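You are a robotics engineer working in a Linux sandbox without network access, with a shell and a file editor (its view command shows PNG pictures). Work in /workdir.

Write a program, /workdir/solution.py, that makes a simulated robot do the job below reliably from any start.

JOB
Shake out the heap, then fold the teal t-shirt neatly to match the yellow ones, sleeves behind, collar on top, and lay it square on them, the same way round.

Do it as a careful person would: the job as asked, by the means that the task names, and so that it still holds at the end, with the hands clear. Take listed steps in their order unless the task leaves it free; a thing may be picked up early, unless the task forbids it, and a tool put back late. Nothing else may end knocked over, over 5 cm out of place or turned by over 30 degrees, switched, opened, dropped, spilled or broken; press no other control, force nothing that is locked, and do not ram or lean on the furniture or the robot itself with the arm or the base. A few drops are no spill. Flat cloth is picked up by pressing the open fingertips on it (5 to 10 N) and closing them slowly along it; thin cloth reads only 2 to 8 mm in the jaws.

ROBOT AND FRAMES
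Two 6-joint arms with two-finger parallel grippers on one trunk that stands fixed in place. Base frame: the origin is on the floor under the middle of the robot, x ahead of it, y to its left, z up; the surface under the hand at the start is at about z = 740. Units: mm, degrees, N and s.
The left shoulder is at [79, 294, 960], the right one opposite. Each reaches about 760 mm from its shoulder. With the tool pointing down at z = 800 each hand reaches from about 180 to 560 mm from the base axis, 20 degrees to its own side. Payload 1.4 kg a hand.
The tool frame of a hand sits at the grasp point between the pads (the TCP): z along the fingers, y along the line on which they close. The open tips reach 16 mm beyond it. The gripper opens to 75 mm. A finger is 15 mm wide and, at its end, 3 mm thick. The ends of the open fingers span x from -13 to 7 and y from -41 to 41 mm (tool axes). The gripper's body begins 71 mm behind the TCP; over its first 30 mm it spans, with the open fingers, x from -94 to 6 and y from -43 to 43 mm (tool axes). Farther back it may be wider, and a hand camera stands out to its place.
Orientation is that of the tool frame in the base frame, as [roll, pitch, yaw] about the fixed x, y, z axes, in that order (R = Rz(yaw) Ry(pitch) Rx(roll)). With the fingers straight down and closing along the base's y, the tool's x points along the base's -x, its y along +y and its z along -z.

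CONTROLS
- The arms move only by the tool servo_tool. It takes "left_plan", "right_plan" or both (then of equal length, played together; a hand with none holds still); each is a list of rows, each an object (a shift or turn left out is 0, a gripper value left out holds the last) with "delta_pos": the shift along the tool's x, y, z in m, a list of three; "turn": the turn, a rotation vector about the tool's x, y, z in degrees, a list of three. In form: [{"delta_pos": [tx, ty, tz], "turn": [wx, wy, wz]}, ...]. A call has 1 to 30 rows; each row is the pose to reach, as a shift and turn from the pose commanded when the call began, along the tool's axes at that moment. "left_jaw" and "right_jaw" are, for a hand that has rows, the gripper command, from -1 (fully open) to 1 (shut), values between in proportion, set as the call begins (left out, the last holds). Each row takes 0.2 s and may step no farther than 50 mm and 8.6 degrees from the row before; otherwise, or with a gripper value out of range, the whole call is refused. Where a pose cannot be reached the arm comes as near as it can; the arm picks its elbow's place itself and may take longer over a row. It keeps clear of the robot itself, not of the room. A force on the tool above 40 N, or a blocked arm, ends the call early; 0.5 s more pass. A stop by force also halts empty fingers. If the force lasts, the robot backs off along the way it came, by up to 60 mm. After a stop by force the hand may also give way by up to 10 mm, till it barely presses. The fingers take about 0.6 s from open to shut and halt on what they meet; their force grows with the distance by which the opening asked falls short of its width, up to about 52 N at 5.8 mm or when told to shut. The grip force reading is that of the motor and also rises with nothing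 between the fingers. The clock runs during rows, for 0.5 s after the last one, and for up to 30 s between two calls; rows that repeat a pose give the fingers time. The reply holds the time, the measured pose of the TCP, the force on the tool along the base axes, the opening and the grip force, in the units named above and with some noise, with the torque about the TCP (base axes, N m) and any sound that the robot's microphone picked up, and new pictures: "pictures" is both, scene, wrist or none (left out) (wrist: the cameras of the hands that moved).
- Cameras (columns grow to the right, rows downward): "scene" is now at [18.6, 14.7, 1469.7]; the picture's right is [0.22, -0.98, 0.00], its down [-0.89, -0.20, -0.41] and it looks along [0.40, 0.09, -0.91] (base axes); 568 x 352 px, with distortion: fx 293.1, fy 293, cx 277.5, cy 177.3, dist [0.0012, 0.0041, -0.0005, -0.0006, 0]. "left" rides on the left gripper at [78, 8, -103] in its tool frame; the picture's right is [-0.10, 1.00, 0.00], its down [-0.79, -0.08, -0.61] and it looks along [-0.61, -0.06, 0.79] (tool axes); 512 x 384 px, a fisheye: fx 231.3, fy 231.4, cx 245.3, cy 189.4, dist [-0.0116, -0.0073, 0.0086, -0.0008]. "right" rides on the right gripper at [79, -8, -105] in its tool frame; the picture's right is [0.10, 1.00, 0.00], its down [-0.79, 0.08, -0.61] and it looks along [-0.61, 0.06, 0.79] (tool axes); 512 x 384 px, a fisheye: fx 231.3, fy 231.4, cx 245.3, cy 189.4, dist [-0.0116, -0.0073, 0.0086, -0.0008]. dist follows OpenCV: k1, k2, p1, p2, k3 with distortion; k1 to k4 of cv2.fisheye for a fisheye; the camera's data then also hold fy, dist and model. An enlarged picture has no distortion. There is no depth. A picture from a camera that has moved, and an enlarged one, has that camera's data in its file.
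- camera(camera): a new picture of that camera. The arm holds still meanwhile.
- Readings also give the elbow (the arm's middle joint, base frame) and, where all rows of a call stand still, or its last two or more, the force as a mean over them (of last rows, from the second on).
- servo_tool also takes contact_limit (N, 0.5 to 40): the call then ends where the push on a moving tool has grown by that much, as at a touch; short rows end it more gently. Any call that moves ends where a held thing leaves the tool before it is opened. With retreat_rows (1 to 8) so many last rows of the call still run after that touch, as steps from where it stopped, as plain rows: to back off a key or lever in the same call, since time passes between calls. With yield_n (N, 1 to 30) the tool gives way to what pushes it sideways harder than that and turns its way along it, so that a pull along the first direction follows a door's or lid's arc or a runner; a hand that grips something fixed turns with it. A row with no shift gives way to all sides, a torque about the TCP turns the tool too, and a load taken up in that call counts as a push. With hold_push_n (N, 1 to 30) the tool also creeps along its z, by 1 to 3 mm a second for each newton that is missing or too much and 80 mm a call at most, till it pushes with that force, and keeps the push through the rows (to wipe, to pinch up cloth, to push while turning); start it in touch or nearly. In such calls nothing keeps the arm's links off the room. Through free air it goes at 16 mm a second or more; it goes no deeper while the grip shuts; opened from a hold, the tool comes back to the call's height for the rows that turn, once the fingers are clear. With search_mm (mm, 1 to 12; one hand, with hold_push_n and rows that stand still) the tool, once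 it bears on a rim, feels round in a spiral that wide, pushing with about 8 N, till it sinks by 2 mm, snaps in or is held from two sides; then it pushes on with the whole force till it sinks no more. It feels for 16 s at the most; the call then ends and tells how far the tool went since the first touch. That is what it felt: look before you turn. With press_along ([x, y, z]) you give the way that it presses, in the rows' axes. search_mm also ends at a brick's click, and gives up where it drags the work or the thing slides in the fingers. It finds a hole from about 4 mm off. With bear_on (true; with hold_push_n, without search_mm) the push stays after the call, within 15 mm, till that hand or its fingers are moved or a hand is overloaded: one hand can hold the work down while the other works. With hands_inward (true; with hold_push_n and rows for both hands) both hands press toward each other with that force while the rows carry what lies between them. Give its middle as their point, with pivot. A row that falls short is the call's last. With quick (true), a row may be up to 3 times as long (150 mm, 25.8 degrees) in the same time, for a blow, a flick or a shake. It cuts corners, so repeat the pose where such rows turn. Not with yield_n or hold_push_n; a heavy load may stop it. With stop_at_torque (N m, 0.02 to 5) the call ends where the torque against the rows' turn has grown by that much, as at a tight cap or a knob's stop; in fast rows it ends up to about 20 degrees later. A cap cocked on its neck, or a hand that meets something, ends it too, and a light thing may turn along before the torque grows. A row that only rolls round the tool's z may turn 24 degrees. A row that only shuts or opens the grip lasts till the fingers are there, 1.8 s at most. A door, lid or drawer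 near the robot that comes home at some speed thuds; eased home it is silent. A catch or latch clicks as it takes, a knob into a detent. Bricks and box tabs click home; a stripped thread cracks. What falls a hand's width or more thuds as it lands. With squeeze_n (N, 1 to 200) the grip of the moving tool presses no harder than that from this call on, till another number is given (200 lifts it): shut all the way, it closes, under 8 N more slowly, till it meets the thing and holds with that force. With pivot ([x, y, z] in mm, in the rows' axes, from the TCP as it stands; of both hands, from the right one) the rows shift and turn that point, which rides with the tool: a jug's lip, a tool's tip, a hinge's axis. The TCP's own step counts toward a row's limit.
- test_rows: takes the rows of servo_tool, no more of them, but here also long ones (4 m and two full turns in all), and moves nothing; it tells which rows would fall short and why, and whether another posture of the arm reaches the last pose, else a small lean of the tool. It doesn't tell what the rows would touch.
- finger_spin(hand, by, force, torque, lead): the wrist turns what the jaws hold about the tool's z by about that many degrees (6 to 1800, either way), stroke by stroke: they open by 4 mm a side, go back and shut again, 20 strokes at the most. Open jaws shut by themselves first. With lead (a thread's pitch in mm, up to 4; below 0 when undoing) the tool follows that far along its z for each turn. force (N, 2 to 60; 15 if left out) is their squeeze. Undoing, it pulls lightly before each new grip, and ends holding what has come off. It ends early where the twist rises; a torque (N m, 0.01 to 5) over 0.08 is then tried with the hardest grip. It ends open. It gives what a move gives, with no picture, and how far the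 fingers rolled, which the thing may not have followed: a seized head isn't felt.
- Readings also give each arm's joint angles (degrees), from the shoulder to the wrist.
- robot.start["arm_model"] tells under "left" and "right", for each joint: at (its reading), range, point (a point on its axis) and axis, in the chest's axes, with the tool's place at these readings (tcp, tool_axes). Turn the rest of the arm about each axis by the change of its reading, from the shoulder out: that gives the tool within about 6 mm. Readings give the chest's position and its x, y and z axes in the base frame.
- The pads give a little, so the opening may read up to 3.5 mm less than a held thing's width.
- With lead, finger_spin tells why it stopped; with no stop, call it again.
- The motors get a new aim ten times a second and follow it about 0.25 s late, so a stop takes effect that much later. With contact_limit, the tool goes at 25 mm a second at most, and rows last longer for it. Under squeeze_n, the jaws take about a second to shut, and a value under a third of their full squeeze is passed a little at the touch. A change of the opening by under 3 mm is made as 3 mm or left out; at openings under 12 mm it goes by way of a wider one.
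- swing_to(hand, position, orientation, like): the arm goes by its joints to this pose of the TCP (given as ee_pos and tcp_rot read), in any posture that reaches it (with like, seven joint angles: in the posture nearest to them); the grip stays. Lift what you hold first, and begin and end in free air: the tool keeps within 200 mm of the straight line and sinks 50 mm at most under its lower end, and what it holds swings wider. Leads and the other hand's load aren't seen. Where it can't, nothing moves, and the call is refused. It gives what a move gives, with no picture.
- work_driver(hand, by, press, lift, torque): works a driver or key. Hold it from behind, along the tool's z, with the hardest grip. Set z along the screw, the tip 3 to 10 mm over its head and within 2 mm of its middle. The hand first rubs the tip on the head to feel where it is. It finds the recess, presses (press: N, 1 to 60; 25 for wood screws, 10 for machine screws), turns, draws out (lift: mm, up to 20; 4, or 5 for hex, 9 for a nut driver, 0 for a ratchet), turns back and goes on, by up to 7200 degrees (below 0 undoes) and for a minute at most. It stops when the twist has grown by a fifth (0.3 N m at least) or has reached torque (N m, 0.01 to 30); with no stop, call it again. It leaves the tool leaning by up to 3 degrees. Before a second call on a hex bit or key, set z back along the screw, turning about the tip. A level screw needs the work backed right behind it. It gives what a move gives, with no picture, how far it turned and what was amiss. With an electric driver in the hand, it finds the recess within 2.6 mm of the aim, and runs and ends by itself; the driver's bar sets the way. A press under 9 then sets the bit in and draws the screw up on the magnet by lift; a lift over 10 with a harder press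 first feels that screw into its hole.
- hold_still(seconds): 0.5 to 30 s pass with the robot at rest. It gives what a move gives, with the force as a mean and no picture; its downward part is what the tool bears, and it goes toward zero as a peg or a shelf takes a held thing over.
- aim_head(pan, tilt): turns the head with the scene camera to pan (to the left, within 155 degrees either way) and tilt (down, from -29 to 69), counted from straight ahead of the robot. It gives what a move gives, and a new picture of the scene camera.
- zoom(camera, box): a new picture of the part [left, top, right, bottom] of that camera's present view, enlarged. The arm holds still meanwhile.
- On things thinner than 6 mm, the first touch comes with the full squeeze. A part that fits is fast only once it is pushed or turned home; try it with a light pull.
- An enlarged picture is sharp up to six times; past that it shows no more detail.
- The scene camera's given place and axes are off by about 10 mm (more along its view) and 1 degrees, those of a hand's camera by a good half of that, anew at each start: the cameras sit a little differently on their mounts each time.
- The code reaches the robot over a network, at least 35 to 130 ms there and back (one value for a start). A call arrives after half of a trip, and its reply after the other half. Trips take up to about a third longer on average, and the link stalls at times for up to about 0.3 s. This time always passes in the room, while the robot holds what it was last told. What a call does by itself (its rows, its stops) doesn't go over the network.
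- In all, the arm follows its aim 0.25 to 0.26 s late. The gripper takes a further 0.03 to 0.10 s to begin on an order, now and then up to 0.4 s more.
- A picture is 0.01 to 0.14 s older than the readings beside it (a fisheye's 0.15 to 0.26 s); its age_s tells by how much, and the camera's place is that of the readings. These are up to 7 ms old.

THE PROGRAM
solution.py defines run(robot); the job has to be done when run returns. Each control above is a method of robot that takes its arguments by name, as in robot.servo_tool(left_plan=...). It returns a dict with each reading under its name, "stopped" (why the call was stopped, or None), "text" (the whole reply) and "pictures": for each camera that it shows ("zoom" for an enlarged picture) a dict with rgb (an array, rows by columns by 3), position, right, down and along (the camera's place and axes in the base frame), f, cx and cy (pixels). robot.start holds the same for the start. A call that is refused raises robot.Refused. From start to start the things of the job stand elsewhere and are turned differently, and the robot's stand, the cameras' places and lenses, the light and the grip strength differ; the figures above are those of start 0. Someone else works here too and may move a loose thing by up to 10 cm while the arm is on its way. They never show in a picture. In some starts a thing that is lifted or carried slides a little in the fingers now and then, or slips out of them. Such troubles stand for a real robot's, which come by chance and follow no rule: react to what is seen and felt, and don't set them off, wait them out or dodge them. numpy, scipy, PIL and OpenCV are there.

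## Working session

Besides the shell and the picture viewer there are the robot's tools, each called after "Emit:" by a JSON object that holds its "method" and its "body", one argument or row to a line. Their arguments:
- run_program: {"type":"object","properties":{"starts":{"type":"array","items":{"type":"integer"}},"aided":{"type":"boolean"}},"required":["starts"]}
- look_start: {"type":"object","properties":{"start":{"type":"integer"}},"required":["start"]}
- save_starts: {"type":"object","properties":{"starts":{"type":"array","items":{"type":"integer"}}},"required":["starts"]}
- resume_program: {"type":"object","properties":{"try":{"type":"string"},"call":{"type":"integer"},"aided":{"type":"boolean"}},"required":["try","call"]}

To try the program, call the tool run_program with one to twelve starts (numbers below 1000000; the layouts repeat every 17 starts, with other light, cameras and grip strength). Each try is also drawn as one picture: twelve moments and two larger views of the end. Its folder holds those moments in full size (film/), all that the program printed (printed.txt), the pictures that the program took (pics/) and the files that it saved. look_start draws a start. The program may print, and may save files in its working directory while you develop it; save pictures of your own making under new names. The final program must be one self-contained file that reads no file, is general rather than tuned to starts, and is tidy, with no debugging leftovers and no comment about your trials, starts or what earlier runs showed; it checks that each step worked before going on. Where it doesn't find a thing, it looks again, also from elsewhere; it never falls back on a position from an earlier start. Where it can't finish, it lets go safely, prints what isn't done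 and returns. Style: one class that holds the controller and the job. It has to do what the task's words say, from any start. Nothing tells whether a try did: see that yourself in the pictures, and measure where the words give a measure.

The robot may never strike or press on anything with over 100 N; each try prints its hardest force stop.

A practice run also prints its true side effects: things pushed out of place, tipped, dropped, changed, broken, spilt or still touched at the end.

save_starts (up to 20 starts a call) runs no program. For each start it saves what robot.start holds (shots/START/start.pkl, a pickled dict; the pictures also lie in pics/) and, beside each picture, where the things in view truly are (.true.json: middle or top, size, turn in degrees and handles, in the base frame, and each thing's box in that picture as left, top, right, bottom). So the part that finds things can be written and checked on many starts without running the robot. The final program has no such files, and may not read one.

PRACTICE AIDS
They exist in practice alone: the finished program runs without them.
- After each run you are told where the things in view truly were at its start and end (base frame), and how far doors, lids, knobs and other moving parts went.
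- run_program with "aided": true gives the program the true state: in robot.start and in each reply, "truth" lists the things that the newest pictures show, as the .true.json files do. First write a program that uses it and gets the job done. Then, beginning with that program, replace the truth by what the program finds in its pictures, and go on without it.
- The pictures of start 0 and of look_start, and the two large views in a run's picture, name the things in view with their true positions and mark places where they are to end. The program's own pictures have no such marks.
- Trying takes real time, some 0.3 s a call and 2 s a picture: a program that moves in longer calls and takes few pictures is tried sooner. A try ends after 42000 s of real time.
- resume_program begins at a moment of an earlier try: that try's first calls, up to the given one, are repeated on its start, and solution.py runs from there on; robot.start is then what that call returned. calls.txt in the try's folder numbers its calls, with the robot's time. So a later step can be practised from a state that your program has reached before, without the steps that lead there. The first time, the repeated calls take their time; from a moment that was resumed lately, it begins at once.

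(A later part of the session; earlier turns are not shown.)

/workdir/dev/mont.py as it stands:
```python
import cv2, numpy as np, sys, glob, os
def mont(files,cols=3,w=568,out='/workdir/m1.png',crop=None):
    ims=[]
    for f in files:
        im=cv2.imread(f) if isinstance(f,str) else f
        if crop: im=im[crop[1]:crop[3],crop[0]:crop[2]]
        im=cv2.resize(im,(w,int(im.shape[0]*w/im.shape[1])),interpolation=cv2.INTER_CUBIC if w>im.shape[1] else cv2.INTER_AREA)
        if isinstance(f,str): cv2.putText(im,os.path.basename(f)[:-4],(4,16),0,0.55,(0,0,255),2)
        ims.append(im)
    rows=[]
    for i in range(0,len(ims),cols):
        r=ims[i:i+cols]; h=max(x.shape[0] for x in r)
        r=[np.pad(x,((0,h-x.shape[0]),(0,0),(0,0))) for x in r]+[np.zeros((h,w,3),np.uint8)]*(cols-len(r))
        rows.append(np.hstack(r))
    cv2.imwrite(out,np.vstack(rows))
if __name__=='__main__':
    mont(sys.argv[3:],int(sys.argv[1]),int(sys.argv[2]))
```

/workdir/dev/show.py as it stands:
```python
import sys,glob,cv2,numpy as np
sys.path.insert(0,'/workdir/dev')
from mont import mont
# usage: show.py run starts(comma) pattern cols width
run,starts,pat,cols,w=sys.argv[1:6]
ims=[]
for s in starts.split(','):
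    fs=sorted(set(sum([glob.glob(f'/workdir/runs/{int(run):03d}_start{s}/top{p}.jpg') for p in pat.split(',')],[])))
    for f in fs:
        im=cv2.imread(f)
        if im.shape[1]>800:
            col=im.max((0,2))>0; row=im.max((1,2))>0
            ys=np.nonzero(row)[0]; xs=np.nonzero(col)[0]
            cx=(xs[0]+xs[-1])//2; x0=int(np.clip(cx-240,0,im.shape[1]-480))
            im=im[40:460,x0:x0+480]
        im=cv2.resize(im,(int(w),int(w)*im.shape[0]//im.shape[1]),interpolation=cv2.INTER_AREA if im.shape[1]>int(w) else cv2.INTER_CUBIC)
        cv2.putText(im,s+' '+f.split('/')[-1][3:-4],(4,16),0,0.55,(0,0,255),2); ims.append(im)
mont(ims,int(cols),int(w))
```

```bash
cd /workdir; python3 dev/show.py 022 2040,2042,2043,2044,2047,2049,2050,2052,2053,2054 '*laid*' 6 330; for s in 2040 2042 2043 2044 2047 2049 2050 2052 2053 2054; do echo == $s; grep -E "JUDGE|LAID" runs/022_start$s/log.txt | cut -c1-230; done
```

```text
== 2040
JUDGE [] edges [[-100.0, 110.0], [-98.0, 97.0]] extremes [[-109.0, 120.0], [-99.0, 100.0]] pile [472.3 261.3   2.8]
LAID centre [-2 -1 12] top 41.0 neck [113   6   0] corners [93 37] [ 83 -37] [40 38] [ 19 -25] open 0.29
== 2042
JUDGE [] edges [[-107.0, 101.0], [-101.0, 101.0]] extremes [[-118.0, 110.0], [-102.0, 102.0]] pile [436.3 252.5   5.3]
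LAID centre [-8 -1 11] top 37.0 neck [106   7   1] corners [80 13] [ 78 -41] [ 7 27] [ 15 -38] open 0.3
== 2043
JUDGE ["the t-shirt is not the pile's size", "the t-shirt's chest is not smooth"] edges [[-97.0, 108.0], [-100.0, 102.0]] extremes [[-109.0, 116.0], [-101.0, 105.0]] pile [442.9 263.8   7.7]
LAID centre [-6  2 12] top 54.0 neck [111   4   1] corners [78 21] [ 81 -37] [ 4 22] [  0 -25] open 0.3
JUDGE ["the t-shirt is off the pile's edges", "the t-shirt is not the pile's size", "the t-shirt's chest is not smooth"] edges [[-114.0, 88.0], [-88.0, 113.0]] extremes [[-129.0, 94.0], [-90.0, 116.0]] pile [442.9 263.8   7.7]
LAID centre [-4  1 12] top 54.0 neck [113   1   0] corners [79 21] [ 81 -36] [ 6 21] [  2 -27] open 0.3
JUDGE ["the t-shirt is off the pile's edges", "the t-shirt is not the pile's size", 'the collar is not square in the middle'] edges [[-135.0, 67.0], [-74.0, 128.0]] extremes [[-149.0, 75.0], [-76.0, 132.0]] pile [442.9 263.8   7.7
LAID centre [-4  0 12] top 54.0 neck [114  -1   0] corners [79 21] [ 81 -36] [ 5 21] [  2 -27] open 0.3
== 2044
JUDGE [] edges [[-106.0, 113.0], [-91.0, 104.0]] extremes [[-118.0, 125.0], [-92.0, 106.0]] pile [447.1 249.8  12.8]
LAID centre [-10   5  12] top 40.0 neck [107  -9   6] corners [105  63] [67  8] [-13  55] [  8 -11] open 0.29
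== 2047
JUDGE [] edges [[-115.0, 98.0], [-107.0, 103.0]] extremes [[-128.0, 106.0], [-111.0, 105.0]] pile [450.2 250.2   5.4]
LAID centre [-20   0  10] top 38.0 neck [97  1  2] corners [73 45] [ 61 -24] [-12  31] [-19  -7] open 0.31
== 2049
JUDGE [] edges [[-105.0, 108.0], [-110.0, 100.0]] extremes [[-111.0, 115.0], [-114.0, 104.0]] pile [455.3 269.9   0.9]
LAID centre [-3 -2 11] top 44.0 neck [111  -2   1] corners [79 16] [ 87 -55] [56 16] [-15  -3] open 0.3
== 2050
JUDGE [] edges [[-107.0, 105.0], [-96.0, 103.0]] extremes [[-111.0, 112.0], [-99.0, 105.0]] pile [436.  260.9   7. ]
LAID centre [-11   3  11] top 43.0 neck [110   0   1] corners [83 45] [ 69 -20] [14 48] [  3 -17] open 0.3
== 2052
JUDGE [] edges [[-97.0, 108.0], [-103.0, 99.0]] extremes [[-105.0, 122.0], [-105.0, 102.0]] pile [463.  256.4   6.4]
LAID centre [-5 -3 12] top 39.0 neck [104   2   7] corners [91 34] [101 -56] [10 22] [ 20 -30] open 0.29
== 2053
JUDGE [] edges [[-101.0, 104.0], [-99.0, 101.0]] extremes [[-116.0, 119.0], [-102.0, 105.0]] pile [459.4 249.2   7.4]
LAID centre [-10   2  13] top 44.0 neck [103   7   5] corners [86 26] [ 89 -48] [-8 21] [  7 -25] open 0.29
== 2054
JUDGE [] edges [[-115.0, 104.0], [-102.0, 102.0]] extremes [[-131.0, 113.0], [-104.0, 103.0]] pile [452.9 261.4   6.9]
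LAID centre [-14  -1  10] top 39.0 neck [104  -2   1] corners [90 44] [ 51 -30] [-3 34] [ 16 -28] open 0.3
```

View /workdir/m1.png

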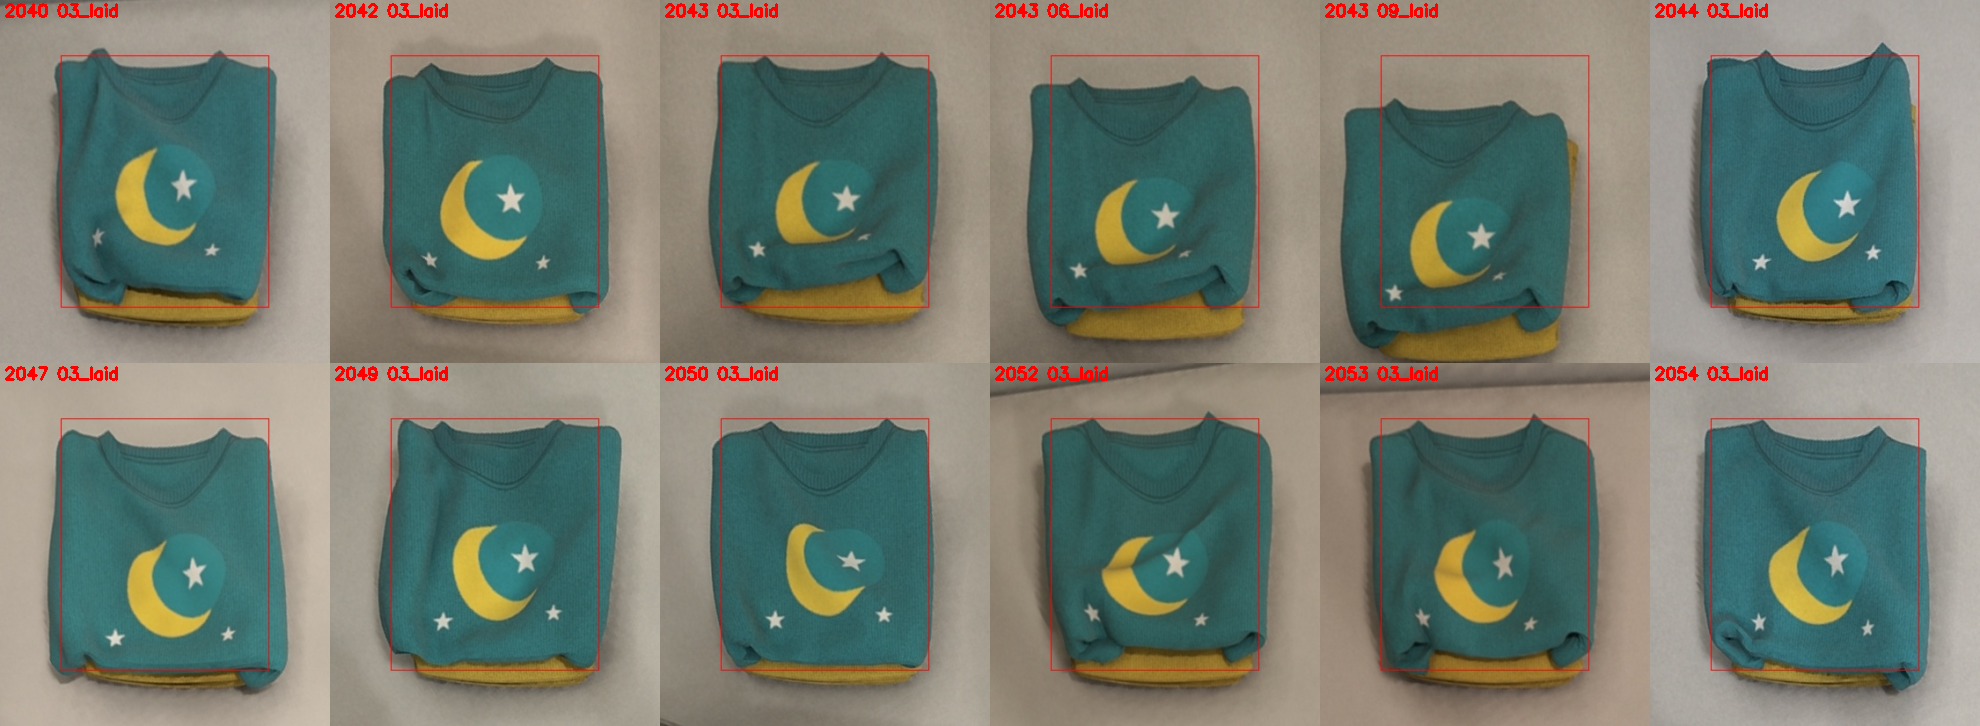

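```bash
cd /workdir; for s in 2040 2054 2047 2053 2052; do echo == $s; sed -n '/^LAID/,$p' runs/022_start$s/log.txt | grep -vE "^  plan|^SEE|^HOME|^LAID" | sed 's/real=[0-9]* //' | cut -c1-200; done
```

```text
== 2040
  push [ 90.  81. 232.  28.] cost 14 opening 75 -83/-15/0
  pushing err [-1.6  1.8 -1.7] t=128.7 | l p=[481 119 806] d=[-1 -5 11] F=[-1  1  2] w=74.7
  pushing err [-1.8  2.  -1.6] t=130.0 | l p=[480 122 760] d=[-2 -1  5] F=[-11   8   1] w=74.7
  pushing err [-1.8  2.  -1.7] t=130.8 | l p=[483 121 760] d=[ 2 -2 11] F=[-6  4  2] w=74.7
  pushing err [-1.9  1.9 -1.5] t=131.9 | l p=[472 149 750] d=[ -8  -1 -11] F=[10 -6 -2] w=74.7
  pushing err [-2.1  1.7 -1.6] t=133.4 | l p=[487 192 751] d=[ -6  -3 -13] F=[ 0 -1 -3] w=74.7
  pushing err [-2.3  1.5 -1.6] t=134.8 | l p=[496 235 752] d=[ -6  -3 -14] F=[ 6 -3 -2] w=74.7
  pushing err [-2.4  1.4 -1.6] t=136.0 | l p=[501 274 753] d=[ -7  -5 -15] F=[-1 -1 -3] w=74.7
  pushing err [-2.5  1.1 -1.6] t=137.2 | l p=[503 317 754] d=[ -7  -6 -14] F=[ 0 -1 -2] w=74.7
  pushing err [-2.6  0.9 -1.7] t=138.5 | l p=[507 360 761] d=[-2 -6 -6] F=[-4 -1 -1] w=74.7
  pushing err [-2.7  0.7 -1.7] t=139.8 | l p=[505 403 764] d=[ 0 -7  1] F=[-11  -1   0] w=74.7
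  pushing err [-2.4  0.8 -1.8] t=141.1 | l p=[523 386 831] d=[ 3  2 -3] F=[7 1 2] w=74.7
STACK [437.2 475.7  35.3] expected [440.8 490.7  30.5] home [440.8 490.7  32.9] [([435.0, 476.0], 33.0), ([448.0, 458.0], 34.0)]
== 2054
  push [ 90.  77. 199.  28.] cost 14 opening 75 -78/-15/0
  pushing err [-0.6  0.9 -0.7] t=120.9 | l p=[464 121 804] d=[-1 -3 10] F=[-1  1  2] w=75.1
  pushing err [-0.8  1.  -0.6] t=122.2 | l p=[466 122 767] d=[ 1 -2 13] F=[1 0 2] w=75.1
  pushing err [-0.8  1.  -0.6] t=123.0 | l p=[467 122 753] d=[ 2 -2 11] F=[-1  1  2] w=75.1
  pushing err [-0.8  1.1 -0.5] t=124.2 | l p=[455 151 749] d=[ -7   1 -11] F=[ 9 -5 -3] w=75.1
  pushing err [-1.   1.  -0.5] t=125.6 | l p=[471 198 750] d=[ -7  -1 -13] F=[-1 -1 -4] w=75.1
  pushing err [-1.1  0.9 -0.5] t=126.9 | l p=[487 240 755] d=[ -3  -2 -11] F=[-2  0 -2] w=75.1
  pushing err [-1.2  0.8 -0.5] t=128.1 | l p=[500 284 762] d=[ 2 -3 -2] F=[-4  1  0] w=75.1
  pushing err [-1.2  0.6 -0.6] t=129.3 | l p=[506 329 765] d=[ 5 -3  6] F=[-10   1   2] w=75.1
  pushing err [-1.3  0.5 -0.6] t=130.8 | l p=[503 375 761] d=[ 3 -4  9] F=[-11  -1   2] w=75.1
  pushing err [-1.2  0.6 -0.8] t=132.0 | l p=[519 355 823] d=[  2   1 -10] F=[ 0 -1 -1] w=75.1
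STACK [419.6 438.4  38.8] expected [426.  458.5  34.7] home [427.1 458.6  34.7] [([420.0, 437.0], 39.0), ([444.0, 393.0], 32.0)]
== 2047
  push [ 90.  96. 352.   0.] cost 15 opening 75 -85/-15/0
  pushing err [ 2.7 -3.9 -1.1] t=127.0 | l p=[470 117 803] d=[-1 -3  9] F=[0 1 2] w=75.2
  pushing err [ 2.5 -3.8 -1.4] t=128.2 | l p=[471 120 760] d=[-1  1  6] F=[-10   8   1] w=75.2
  pushing err [ 2.5 -3.8 -1.5] t=129.0 | l p=[471 121 757] d=[0 1 8] F=[-8  7  2] w=75.2
  pushing err [ 2.5 -3.6 -1.6] t=130.0 | l p=[462 144 751] d=[ -7  -1 -10] F=[10 -6 -2] w=75.2
  pushing err [ 2.6 -3.3 -1.4] t=131.2 | l p=[450 184 755] d=[-5 -4 -8] F=[ 7 -6 -3] w=75.2
  pushing err [ 2.7 -2.9 -1.3] t=132.4 | l p=[437 220 754] d=[-5 -6 -9] F=[ 6 -4 -3] w=75.2
  pushing err [ 2.9 -2.6 -1.2] t=133.6 | l p=[422 258 754] d=[-6 -5 -9] F=[ 5 -4 -3] w=75.2
  pushing err [ 3.  -2.2 -1. ] t=134.8 | l p=[411 293 757] d=[-3 -7 -6] F=[ 5 -4 -2] w=75.2
  pushing err [ 3.1 -1.8 -0.8] t=135.9 | l p=[400 331 757] d=[-1 -7 -4] F=[ 5 -3 -1] w=75.2
  pushing err [ 3.3 -1.3 -0.5] t=137.1 | l p=[390 368 757] d=[ 3 -6 -2] F=[ 5 -2 -2] w=75.2
  pushing err [ 3.3 -0.8 -0.3] t=138.3 | l p=[380 406 756] d=[ 6 -5 -1] F=[ 5 -2  0] w=75.2
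  pushing err [ 3.4 -0.2  0.1] t=139.5 | l p=[367 446 756] d=[ 7 -3  1] F=[ 5 -1  1] w=75.2
  pushing err [3.3 0.3 0.4] t=140.7 | l p=[356 485 755] d=[ 9 -1  3] F=[ 5 -1  1] w=75.2
  pushing err [ 3.6 -0.  -0.2] t=141.9 | l p=[361 460 830] d=[12  3 -3] F=[ 1  0 -2] w=75.2
STACK [388.  598.4 -10. ] expected [380.5 595.4   5.4] home [380.5 595.4   5.9] [([391.0, 594.0], -8.0), ([402.0, 568.0], -11.0)]
  push [270. 257.  15.   3.] cost 90 opening 0 13/35/-30
  push [ 90. 103.  15.   0.] cost 20 opening 0 -10/0/40
  pushing err [ 4.  -1.4 -0.9] t=151.6 | l p=[381 457 794] d=[-4 -5  0] F=[0 1 2] w=0.0
  pushing err [ 4.  -1.4 -0.7] t=152.8 | l p=[386 461 758] d=[2 0 4] F=[0 1 3] w=0.0
  pushing err [ 4.  -1.4 -0.7] t=153.6 | l p=[388 461 755] d=[4 0 6] F=[0 0 3] w=0.0
  pushing err [ 4.  -1.1 -0.6] t=154.5 | l p=[381 483 757] d=[-8 -4 -3] F=[-3 -1  0] w=0.0
  pushing err [ 4.  -0.7 -0.1] t=155.7 | l p=[380 520 760] d=[-1 -2  2] F=[ 3 -1  0] w=0.0
  pushing err [ 4.6 -0.5 -0.1] t=157.1 | l p=[379 498 830] d=[ 4  6 -2] F=[ 1 -1 -3] w=0.0
STACK [389.8 619.5 -12. ] expected [387.2 613.4 -10. ] home [380.5 595.4   5.9] [([392.0, 615.0], -10.0), ([402.0, 590.0], -13.0)]
  push [270. 257.  26.   7.] cost 93 opening 0 25/30/-30
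  pushing err [2.8 2.1 2.2] t=166.1 | l p=[397 753 788] d=[-3 -1 -2] F=[ -4 -11   0] w=0.0
  pushing err [3.1 2.1 2.6] t=167.3 | l p=[404 764 783] d=[ 4 10 32] F=[-3 -6  4] w=0.0
  pushing err [3.1 2.1 2.7] t=168.1 | l p=[407 768 782] d=[ 7 14 44] F=[-6 -8 13] w=0.0
  pushing err [3.1 2.3 2.1] t=169.3 | l p=[398 750 780] d=[ 4 21 22] F=[ -4 -11   4] w=0.0
  pushing err [3.1 2.5 1.5] t=170.7 | l p=[380 723 775] d=[21 37 33] F=[2 6 6] w=0.0
  pushing err [3.5 2.7 1.3] t=171.9 | l p=[366 718 828] d=[ 4  2 -3] F=[0 4 1] w=0.0
STACK [385.9 618.5  -9.2] expected [380.5 595.4  -4.8] home [380.5 595.4   5.9] [([389.0, 614.0], -8.0), ([401.0, 588.0], -11.0)]
  push [270. 263.  24.   5.] cost 85 opening 75 86/5/0
  pushing err [5.5 3.2 1.9] t=180.7 | l p=[384 759 825] d=[ 0  6 34] F=[-2 -2  8] w=74.8
  pushing err [5.5 3.3 2.2] t=181.9 | l p=[397 785 824] d=[13 32 72] F=[ -7 -10  14] w=74.8
  pushing err [5.5 3.3 2.2] t=183.0 | l p=[397 785 823] d=[13 33 83] F=[-4 -6 18] w=74.8
  pushing err [5.6 3.3 2.1] t=184.2 | l p=[400 775 820] d=[20 48 61] F=[-1 -1 12] w=74.8
  pushing err [5.6 3.7 0.4] t=185.7 | l p=[368 703 753] d=[ 8 13 15] F=[1 3 3] w=74.8
  pushing err [5.6 3.7 0.8] t=186.8 | l p=[366 722 826] d=[ 5  2 -5] F=[4 6 0] w=74.8
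STACK [384.  603.2  -3.1] expected [380.5 595.4  -4. ] home [380.5 595.4   5.9] [([389.0, 600.0], -2.0), ([403.0, 573.0], -5.0)]
== 2053
  push [180. 180. 110.   0.] cost 127 opening 75 7/10/0
  push [ 90. 103. 326.  33.] cost 22 opening 75 -79/-15/0
  pushing err [ 1.1 -1.8 -1.3] t=128.7 | l p=[511 119 798] d=[-3 -1  3] F=[-13   6  -2] w=75.0
  pushing err [ 1.  -1.8 -1.5] t=129.9 | l p=[512 122 760] d=[-2  2  6] F=[-13   6   2] w=75.0
  pushing err [ 1.  -1.7 -1.5] t=130.7 | l p=[513 123 757] d=[-1  2  8] F=[-11   6   1] w=75.0
  pushing err [ 1.  -1.7 -1.6] t=131.6 | l p=[513 140 761] d=[ 2 -6 -1] F=[ 2 -1  0] w=75.0
  pushing err [ 0.9 -1.6 -1.7] t=132.8 | l p=[489 182 744] d=[ -6  -4 -13] F=[12 -6 -4] w=75.0
  pushing err [ 0.9 -1.5 -1.7] t=134.0 | l p=[472 215 754] d=[ -5  -4 -10] F=[10 -5 -2] w=75.0
  pushing err [ 1.  -1.4 -1.6] t=135.2 | l p=[455 244 758] d=[-2 -6 -7] F=[ 8 -4 -2] w=75.0
  pushing err [ 1.1 -1.3 -1.6] t=136.3 | l p=[435 274 758] d=[-1 -6 -4] F=[ 8 -4 -2] w=75.0
  pushing err [ 1.1 -1.2 -1.5] t=137.5 | l p=[414 303 758] d=[ 2 -7 -2] F=[ 6 -2  0] w=75.0
  pushing err [ 1.2 -1.1 -1.5] t=138.7 | l p=[392 332 758] d=[ 6 -5  0] F=[ 6 -3  0] w=75.0
  pushing err [ 1.3 -1.  -1.4] t=139.8 | l p=[366 361 758] d=[ 7 -2  2] F=[ 6 -2  2] w=75.0
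  pushing err [ 1.3 -0.9 -1.4] t=141.0 | l p=[339 388 758] d=[10  0  4] F=[ 5 -3  2] w=75.0
  pushing err [ 1.4 -0.7 -1.3] t=142.2 | l p=[312 414 757] d=[13  4  6] F=[ 5 -2  3] w=75.0
  pushing err [ 1.7 -0.7 -1.1] t=143.3 | l p=[319 392 830] d=[ 1  5 -4] F=[-2 -1 -2] w=75.0
STACK [315.9 539.9   2.5] expected [264.1 510.8  40.1] home [248.  498.7  19.2] [([318.0, 536.0], 3.0), ([333.0, 524.0], 5.0)]
  push [180. 193.  79.  16.] cost 32 opening 75 10/-10/0
  pushing err [ 2.2  0.1 -1.1] t=152.5 | l p=[464 593 797] d=[-4 -4  3] F=[-6 -3  1] w=75.0
  pushing err [ 2.1  0.  -1. ] t=153.6 | l p=[469 598 767] d=[ 1  1 13] F=[0 1 2] w=75.0
  pushing err [ 2.1 -0.  -1. ] t=154.4 | l p=[472 600 757] d=[ 4  3 15] F=[1 2 2] w=75.0
  pushing err [ 2.1  0.  -1.3] t=155.6 | l p=[449 600 769] d=[7 5 8] F=[-11  -8   1] w=75.0
  pushing err [ 2.   0.1 -1.6] t=157.0 | l p=[405 597 762] d=[16  6 10] F=[2 1 7] w=75.0
  pushing err [ 2.   0.1 -1.7] t=158.3 | l p=[370 585 762] d=[26  6 13] F=[10  6  7] w=75.0
  pushing err [ 2.1  0.3 -1.5] t=159.7 | l p=[372 591 832] d=[ 1  2 -1] F=[6 4 1] w=75.0
STACK [260.4 525.2   3.8] expected [243.7 508.7  18.2] home [248.  498.7  19.2] [([263.0, 522.0], 4.0), ([293.0, 513.0], 5.0)]
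  push [270. 257.  28.   7.] cost 23 opening 75 100/-15/10
  pushing err [ 1.7  1.2 -1.6] t=168.2 | l p=[237 659 797] d=[-4  0  2] F=[ -4 -11   0] w=75.0
  pushing err [ 1.7  1.2 -1.6] t=169.4 | l p=[241 662 786] d=[ 1  3 31] F=[-2 -2 10] w=74.8
  pushing err [ 1.7  1.2 -1.5] t=170.4 | l p=[243 662 785] d=[ 2  2 42] F=[-1  0 14] w=74.8
  pushing err [ 1.7  1.2 -1.4] t=171.5 | l p=[247 655 780] d=[ 5 21 18] F=[0 9 9] w=74.9
  pushing err [ 1.7  1.1 -1.3] t=172.9 | l p=[250 636 776] d=[29 45 29] F=[ 1  6 13] w=75.0
  pushing err [ 1.7  1.4 -1.2] t=174.1 | l p=[216 627 833] d=[ 0  7 -1] F=[3 4 1] w=75.0
STACK [259.2 524.5   4.7] expected [257.6 497.8  10.4] home [248.  498.7  19.2] [([263.0, 522.0], 4.0), ([293.0, 513.0], 5.0)]
  push [270. 257.  27.   6.] cost 16 opening 75 101/-15/10
  pushing err [ 1.7  1.2 -1.6] t=181.9 | l p=[240 659 799] d=[0 1 5] F=[ -4 -11   0] w=75.0
  pushing err [ 1.7  1.2 -1.6] t=183.1 | l p=[243 658 793] d=[ 3 -1 39] F=[ -5 -11  12] w=74.8
  pushing err [ 1.7  1.2 -1.5] t=183.8 | l p=[244 658 793] d=[ 4 -1 50] F=[-5 -7 15] w=74.8
  pushing err [ 1.7  1.2 -1.4] t=185.1 | l p=[247 655 787] d=[ 5 22 25] F=[-2  9 10] w=74.8
  pushing err [ 1.7  1.1 -1.3] t=186.5 | l p=[248 637 776] d=[24 46 33] F=[-1  6 16] w=75.0
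  pushing err [ 1.7  1.3 -1.2] t=187.6 | l p=[221 619 833] d=[ 3 -1  0] F=[2 6 2] w=75.0
STACK [256.6 522.8   6.1] expected [256.7 497.9  10.6] home [248.  498.7  19.2] [([263.0, 522.0], 4.0), ([293.0, 513.0], 5.0)]
== 2052
  push [ 90.  94. 323.  39.] cost 17 opening 75 -79/-15/0
  pushing err [-5.3  2.6 -2.8] t=122.6 | l p=[506 119 798] d=[-2 -2  3] F=[-11   5  -1] w=74.9
  pushing err [-5.5  2.9 -2.7] t=123.7 | l p=[509 118 759] d=[ 2 -2  3] F=[-11   7   0] w=74.9
  pushing err [-5.5  2.9 -2.7] t=124.5 | l p=[509 119 759] d=[ 2 -1  6] F=[-3  2  2] w=74.9
  pushing err [-5.6  2.7 -2.3] t=125.5 | l p=[497 148 753] d=[ -8   1 -10] F=[11 -5 -2] w=74.9
  pushing err [-5.7  2.4 -2.2] t=126.7 | l p=[496 184 751] d=[ -3  -7 -13] F=[12 -6 -3] w=74.9
  pushing err [-5.8  1.8 -2. ] t=127.8 | l p=[488 223 756] d=[ -4  -5 -10] F=[10 -4 -3] w=74.9
  pushing err [-5.9  1.4 -1.9] t=129.0 | l p=[479 260 758] d=[-3 -6 -8] F=[10 -3 -1] w=74.9
  pushing err [-6.   0.9 -1.9] t=130.2 | l p=[468 296 758] d=[-2 -6 -6] F=[ 9 -4 -2] w=74.9
  pushing err [-6.   0.3 -1.8] t=131.4 | l p=[453 330 758] d=[ 0 -7 -4] F=[ 8 -2  0] w=74.9
  pushing err [-6.  -0.2 -1.8] t=132.6 | l p=[438 365 759] d=[ 3 -7 -1] F=[ 8 -2  0] w=74.9
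  pushing err [-6.  -0.8 -1.8] t=133.7 | l p=[420 398 760] d=[ 6 -8  3] F=[ 8 -1  2] w=74.9
  pushing err [-5.9 -1.3 -1.8] t=134.9 | l p=[399 428 760] d=[ 9 -9  6] F=[ 6 -2  4] w=74.9
  pushing err [-5.7 -1.8 -1.9] t=136.1 | l p=[380 460 761] d=[17 -8 10] F=[ 9 -3  7] w=74.9
  pushing err [-5.3 -1.8 -2.1] t=137.3 | l p=[389 452 835] d=[4 6 1] F=[3 1 0] w=74.9
STACK [297.4 519.3  47.2] expected [303.4 536.7  45.1] home [303.4 536.7  46.4] [([303.0, 521.0], 48.0), ([321.0, 515.0], 52.0)]
```

```bash
cd /workdir; for s in 1027 1025; do echo == $s; sed -n '/^LAID/,$p' runs/021_start$s/log.txt | grep -vE "^  plan|^SEE|^HOME|^LAID" | sed 's/real=[0-9]* //' | cut -c1-220 | head -30; done; for d in runs/021_start*; do echo $d $(grep -E "^PILE" $d/log.txt | head -1 | sed 's/.*\[(/(/') "->" $(grep -E "^PILE" $d/log.txt | tail -1| sed 's/.*\[(/(/') "->" $(grep -E "^STACK" $d/log.txt | head -1 | sed 's/.*\[(/(/'); done; for d in runs/022_start*; do echo $d $(grep -E "^PILE" $d/log.txt | head -1 | sed 's/.*\[(/(/') "->" $(grep -E "^PILE" $d/log.txt | tail -1| sed 's/.*\[(/(/') "->" $(grep -E "^STACK" $d/log.txt | head -1 | sed 's/.*\[(/(/'); done
```

```text
== 1027
  push [ 90.  89. 352. -11.] cost 16 opening 75 -75/-15/0
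  pushing err [ 3.4 -3.8 -0.4] t=119.4 | l p=[470 118 798] d=[-2 -1  4] F=[-10   7   0] w=75.0
  pushing err [ 3.4 -3.8 -0.3] t=120.6 | l p=[474 118 766] d=[ 2 -1 13] F=[0 1 2] w=75.0
  pushing err [ 3.4 -3.7 -0.5] t=121.6 | l p=[467 136 760] d=[ 3 -8  6] F=[-1 -1  1] w=75.0
SHORT stopped in row 3 (left hand): the force on the tool passed its limit at 40 N (the readings are from after the stop); the commanded pose is now the measured one []
   at t=122.7 | l p=[452 153 746] d=[0 0 0] F=[-5  4  1] w=75.0
LETGO
  push [ 90.  89. 352. -11.] cost 5 opening 75 -75/-15/0
  pushing err [ 3.4 -3.7 -0.4] t=131.2 | l p=[469 118 793] d=[-3 -1  0] F=[-10   7  -2] w=75.0
  pushing err [ 3.4 -3.8 -0.3] t=132.4 | l p=[474 118 764] d=[ 2 -1 11] F=[0 1 2] w=75.0
  pushing err [ 3.4 -3.7 -0.5] t=133.4 | l p=[470 135 761] d=[ 5 -8  7] F=[ 1 -1  1] w=75.0
  pushing err [ 3.4 -3.1 -0.6] t=134.6 | l p=[446 178 744] d=[-5 -9 -6] F=[ 7 -7  0] w=75.0
  pushing err [ 3.4 -2.5 -0.4] t=135.8 | l p=[433 221 745] d=[ -6  -4 -10] F=[ 7 -4 -3] w=75.0
  pushing err [ 3.4 -2.  -0.2] t=137.0 | l p=[424 256 751] d=[-4 -7 -9] F=[ 7 -4 -3] w=75.0
  pushing err [ 3.5 -1.5  0. ] t=138.2 | l p=[414 295 755] d=[-3 -6 -6] F=[ 6 -3 -2] w=75.0
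  pushing err [ 3.5 -0.9  0.3] t=139.3 | l p=[406 332 752] d=[-2 -8 -7] F=[ 5 -3 -2] w=75.0
  pushing err [ 3.5 -0.4  0.6] t=140.5 | l p=[398 371 753] d=[-2 -8 -6] F=[ 5 -2 -3] w=75.0
  pushing err [3.4 0.2 1. ] t=141.7 | l p=[390 410 752] d=[-2 -7 -6] F=[ 6 -2 -2] w=75.0
  pushing err [3.3 0.8 1.3] t=142.8 | l p=[384 451 751] d=[-1 -6 -6] F=[ 4 -2 -3] w=75.0
  pushing err [3.1 1.3 1.7] t=144.0 | l p=[377 489 752] d=[-2 -7 -5] F=[ 5 -1 -1] w=75.0
  pushing err [3.2 1.2 1.3] t=145.2 | l p=[388 469 828] d=[ 6  3 -3] F=[ 1 -2 -2] w=75.0
STACK [372.  591.2   8.5] expected [378.2 593.9   5.8] home [378.2 593.9   5.7] [([375.0, 591.0], 9.0), ([389.0, 595.0], 8.0)]
== 1025
  push [ 90.  97. 239. -29.] cost 36 opening 75 -89/-15/0
  pushing err [ 1.9 -2.2 -1.4] t=120.5 | l p=[433 118 802] d=[-2 -3  7] F=[0 0 1] w=74.5
  pushing err [ 1.8 -2.2 -1.4] t=121.7 | l p=[436 119 763] d=[ 1 -3  9] F=[0 0 2] w=74.5
  pushing err [ 1.9 -2.1 -1.4] t=122.7 | l p=[423 148 745] d=[-9  1 -9] F=[ 7 -5 -2] w=74.5
  pushing err [ 2.3 -2.2 -1.3] t=124.0 | l p=[408 189 751] d=[-7 -4 -8] F=[ 5 -6 -2] w=74.5
  pushing err [ 2.5 -2.3 -1.1] t=125.2 | l p=[396 231 753] d=[-7 -5 -8] F=[ 6 -5 -3] w=74.5
  pushing err [ 2.8 -2.4 -1. ] t=126.4 | l p=[386 274 754] d=[-7 -4 -7] F=[ 5 -3 -2] w=74.5
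  pushing err [ 3.1 -2.4 -0.8] t=127.6 | l p=[381 317 754] d=[-7 -5 -7] F=[ 6 -3 -4] w=74.5
  pushing err [ 3.2 -2.5 -0.8] t=128.8 | l p=[376 361 751] d=[-10  -5  -9] F=[ 4 -3 -4] w=74.5
  pushing err [ 3.4 -2.6 -1. ] t=130.2 | l p=[387 402 761] d=[ 0 -8 -2] F=[-4  0  3] w=74.5
  pushing err [ 3.6 -2.4 -0.6] t=131.8 | l p=[382 387 830] d=[ 7  4 -3] F=[ 0  0 -4] w=74.5
STACK [468.6 473.5 -26.7] expected [435.4 494.1 -23. ] home [435.4 494.1 -20.2] [([467.0, 472.0], -26.0), ([475.0, 467.0], -23.0)]
  push [180. 172.  39.   6.] cost 82 opening 0 49/35/30
  pushing err [-0.1 -1.5 -0.4] t=141.8 | l p=[611 406 796] d=[ 1 -2  3] F=[-13   2  -1] w=0.0
  pushing err [-0.6 -1.8 -0.5] t=143.0 | l p=[612 408 756] d=[2 0 2] F=[-14   1   2] w=0.0
  pushing err [-0.6 -1.7 -0.4] t=144.1 | l p=[594 417 747] d=[ 6 -3 -6] F=[15 -2 -3] w=0.0
  pushing err [-0.6 -1.9 -0.5] t=145.6 | l p=[547 457 747] d=[  7  -6 -10] F=[12 -1 -4] w=0.0
  pushing err [-0.1 -1.4 -0.6] t=147.0 | l p=[570 456 831] d=[ 3  3 -1] F=[ 0  0 -1] w=0.0
STACK [428.2 496.9 -23.1] expected [435.4 494.1 -20.8] home [435.4 494.1 -20.2] [([427.0, 495.0], -23.0), ([434.0, 489.0], -20.0)]
runs/021_start1021 ([306.0, 492.0], 18.0), ([315.0, 505.0], 15.0)] -> ([448.0, 252.0], 13.0), ([458.0, 263.0], 10.0)] -> ([344.0, 500.0], 21.0), ([355.0, 504.0], 23.0)]
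runs/021_start1022 ([455.0, 437.0], -13.0), ([466.0, 438.0], -16.0)] -> ([457.0, 433.0], -10.0), ([471.0, 433.0], -16.0)] ->
runs/021_start1025 ([433.0, 500.0], -20.0), ([443.0, 500.0], -23.0)] -> ([427.0, 256.0], 6.0), ([439.0, 267.0], 3.0)] -> ([467.0, 472.0], -26.0), ([475.0, 467.0], -23.0)]
runs/021_start1027 ([379.0, 601.0], 6.0), ([389.0, 606.0], 3.0)] -> ([444.0, 249.0], 17.0), ([454.0, 262.0], 14.0)] -> ([375.0, 591.0], 9.0), ([389.0, 595.0], 8.0)]
runs/021_start1029 ([499.0, 355.0], -22.0), ([508.0, 354.0], -25.0)] -> ([458.0, 280.0], 1.0), ([470.0, 288.0], -2.0)] -> ([476.0, 348.0], -2.0), ([486.0, 351.0], -2.0)]
runs/021_start1032 ([307.0, 538.0], 46.0), ([311.0, 545.0], 43.0)] -> ([457.0, 269.0], 17.0), ([466.0, 277.0], 15.0)] -> ([299.0, 519.0], 50.0), ([305.0, 521.0], 51.0)]
runs/021_start1034 ([429.0, 460.0], 35.0), ([434.0, 466.0], 32.0)] -> ([436.0, 267.0], 28.0), ([442.0, 272.0], 26.0)] -> ([406.0, 447.0], 28.0), ([411.0, 445.0], 29.0)]
runs/021_start1035 ([525.0, 418.0], 1.0), ([537.0, 426.0], -1.0)] -> ([459.0, 265.0], 8.0), ([471.0, 277.0], 5.0)] -> ([492.0, 412.0], -2.0), ([499.0, 413.0], -1.0)]
runs/021_start1036 ([566.0, 278.0], 9.0), ([576.0, 285.0], 6.0)] -> ([454.0, 257.0], 8.0), ([464.0, 265.0], 5.0)] -> ([564.0, 277.0], 10.0), ([562.0, 280.0], 8.0)]
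runs/021_start1053 ([566.0, 278.0], 9.0), ([576.0, 285.0], 6.0)] -> ([566.0, 278.0], 9.0), ([576.0, 285.0], 6.0)] ->
runs/021_start11 ([408.0, 465.0], -15.0), ([417.0, 466.0], -18.0)] -> ([427.0, 266.0], 0.0), ([437.0, 268.0], -3.0)] -> ([433.0, 447.0], -12.0), ([444.0, 438.0], -9.0)]
runs/021_start33 ([566.0, 278.0], 9.0), ([576.0, 285.0], 6.0)] -> ([454.0, 248.0], 16.0), ([461.0, 251.0], 13.0)] -> ([564.0, 271.0], 10.0), ([564.0, 274.0], 9.0)]
runs/022_start2040 ([441.0, 492.0], 33.0), ([448.0, 497.0], 30.0)] -> ([472.0, 263.0], 3.0), ([482.0, 265.0], 0.0)] -> ([435.0, 476.0], 33.0), ([448.0, 458.0], 34.0)]
runs/022_start2042 ([455.0, 437.0], -13.0), ([466.0, 438.0], -16.0)] -> ([435.0, 254.0], 6.0), ([446.0, 261.0], 3.0)] -> ([452.0, 426.0], -12.0), ([463.0, 427.0], -11.0)]
runs/022_start2043 ([530.0, 452.0], 2.0), ([542.0, 461.0], -1.0)] -> ([442.0, 265.0], 8.0), ([452.0, 272.0], 5.0)] -> ([543.0, 322.0], 27.0), ([536.0, 307.0], 20.0)]
runs/022_start2044 ([388.0, 464.0], 8.0), ([400.0, 473.0], 5.0)] -> ([449.0, 251.0], 13.0), ([459.0, 263.0], 11.0)] -> ([397.0, 456.0], 12.0), ([408.0, 463.0], 12.0)]
runs/022_start2047 ([379.0, 601.0], 5.0), ([389.0, 606.0], 3.0)] -> ([451.0, 251.0], 6.0), ([460.0, 257.0], 3.0)] -> ([391.0, 594.0], -8.0), ([402.0, 568.0], -11.0)]
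runs/022_start2049 ([498.0, 355.0], -22.0), ([508.0, 354.0], -25.0)] -> ([455.0, 272.0], 1.0), ([468.0, 281.0], -2.0)] -> ([505.0, 275.0], 4.0), ([513.0, 286.0], 2.0)]
runs/022_start2050 ([530.0, 466.0], -30.0), ([539.0, 465.0], -32.0)] -> ([437.0, 262.0], 7.0), ([447.0, 269.0], 5.0)] -> ([515.0, 473.0], -24.0), ([511.0, 454.0], -21.0)]
runs/022_start2052 ([307.0, 538.0], 46.0), ([311.0, 545.0], 43.0)] -> ([466.0, 258.0], 7.0), ([476.0, 257.0], 4.0)] -> ([303.0, 521.0], 48.0), ([321.0, 515.0], 52.0)]
runs/022_start2053 ([245.0, 500.0], 20.0), ([253.0, 514.0], 17.0)] -> ([460.0, 249.0], 8.0), ([470.0, 252.0], 5.0)] -> ([318.0, 536.0], 3.0), ([333.0, 524.0], 5.0)]
runs/022_start2054 ([429.0, 460.0], 35.0), ([434.0, 466.0], 32.0)] -> ([453.0, 262.0], 7.0), ([465.0, 272.0], 5.0)] -> ([420.0, 437.0], 39.0), ([444.0, 393.0], 32.0)]
runs/022_start2056 ([566.0, 278.0], 9.0), ([576.0, 285.0], 6.0)] -> ([566.0, 278.0], 9.0), ([576.0, 285.0], 6.0)] ->
runs/022_start2073 ([566.0, 278.0], 9.0), ([576.0, 285.0], 6.0)] -> ([566.0, 278.0], 9.0), ([576.0, 285.0], 6.0)] ->
```

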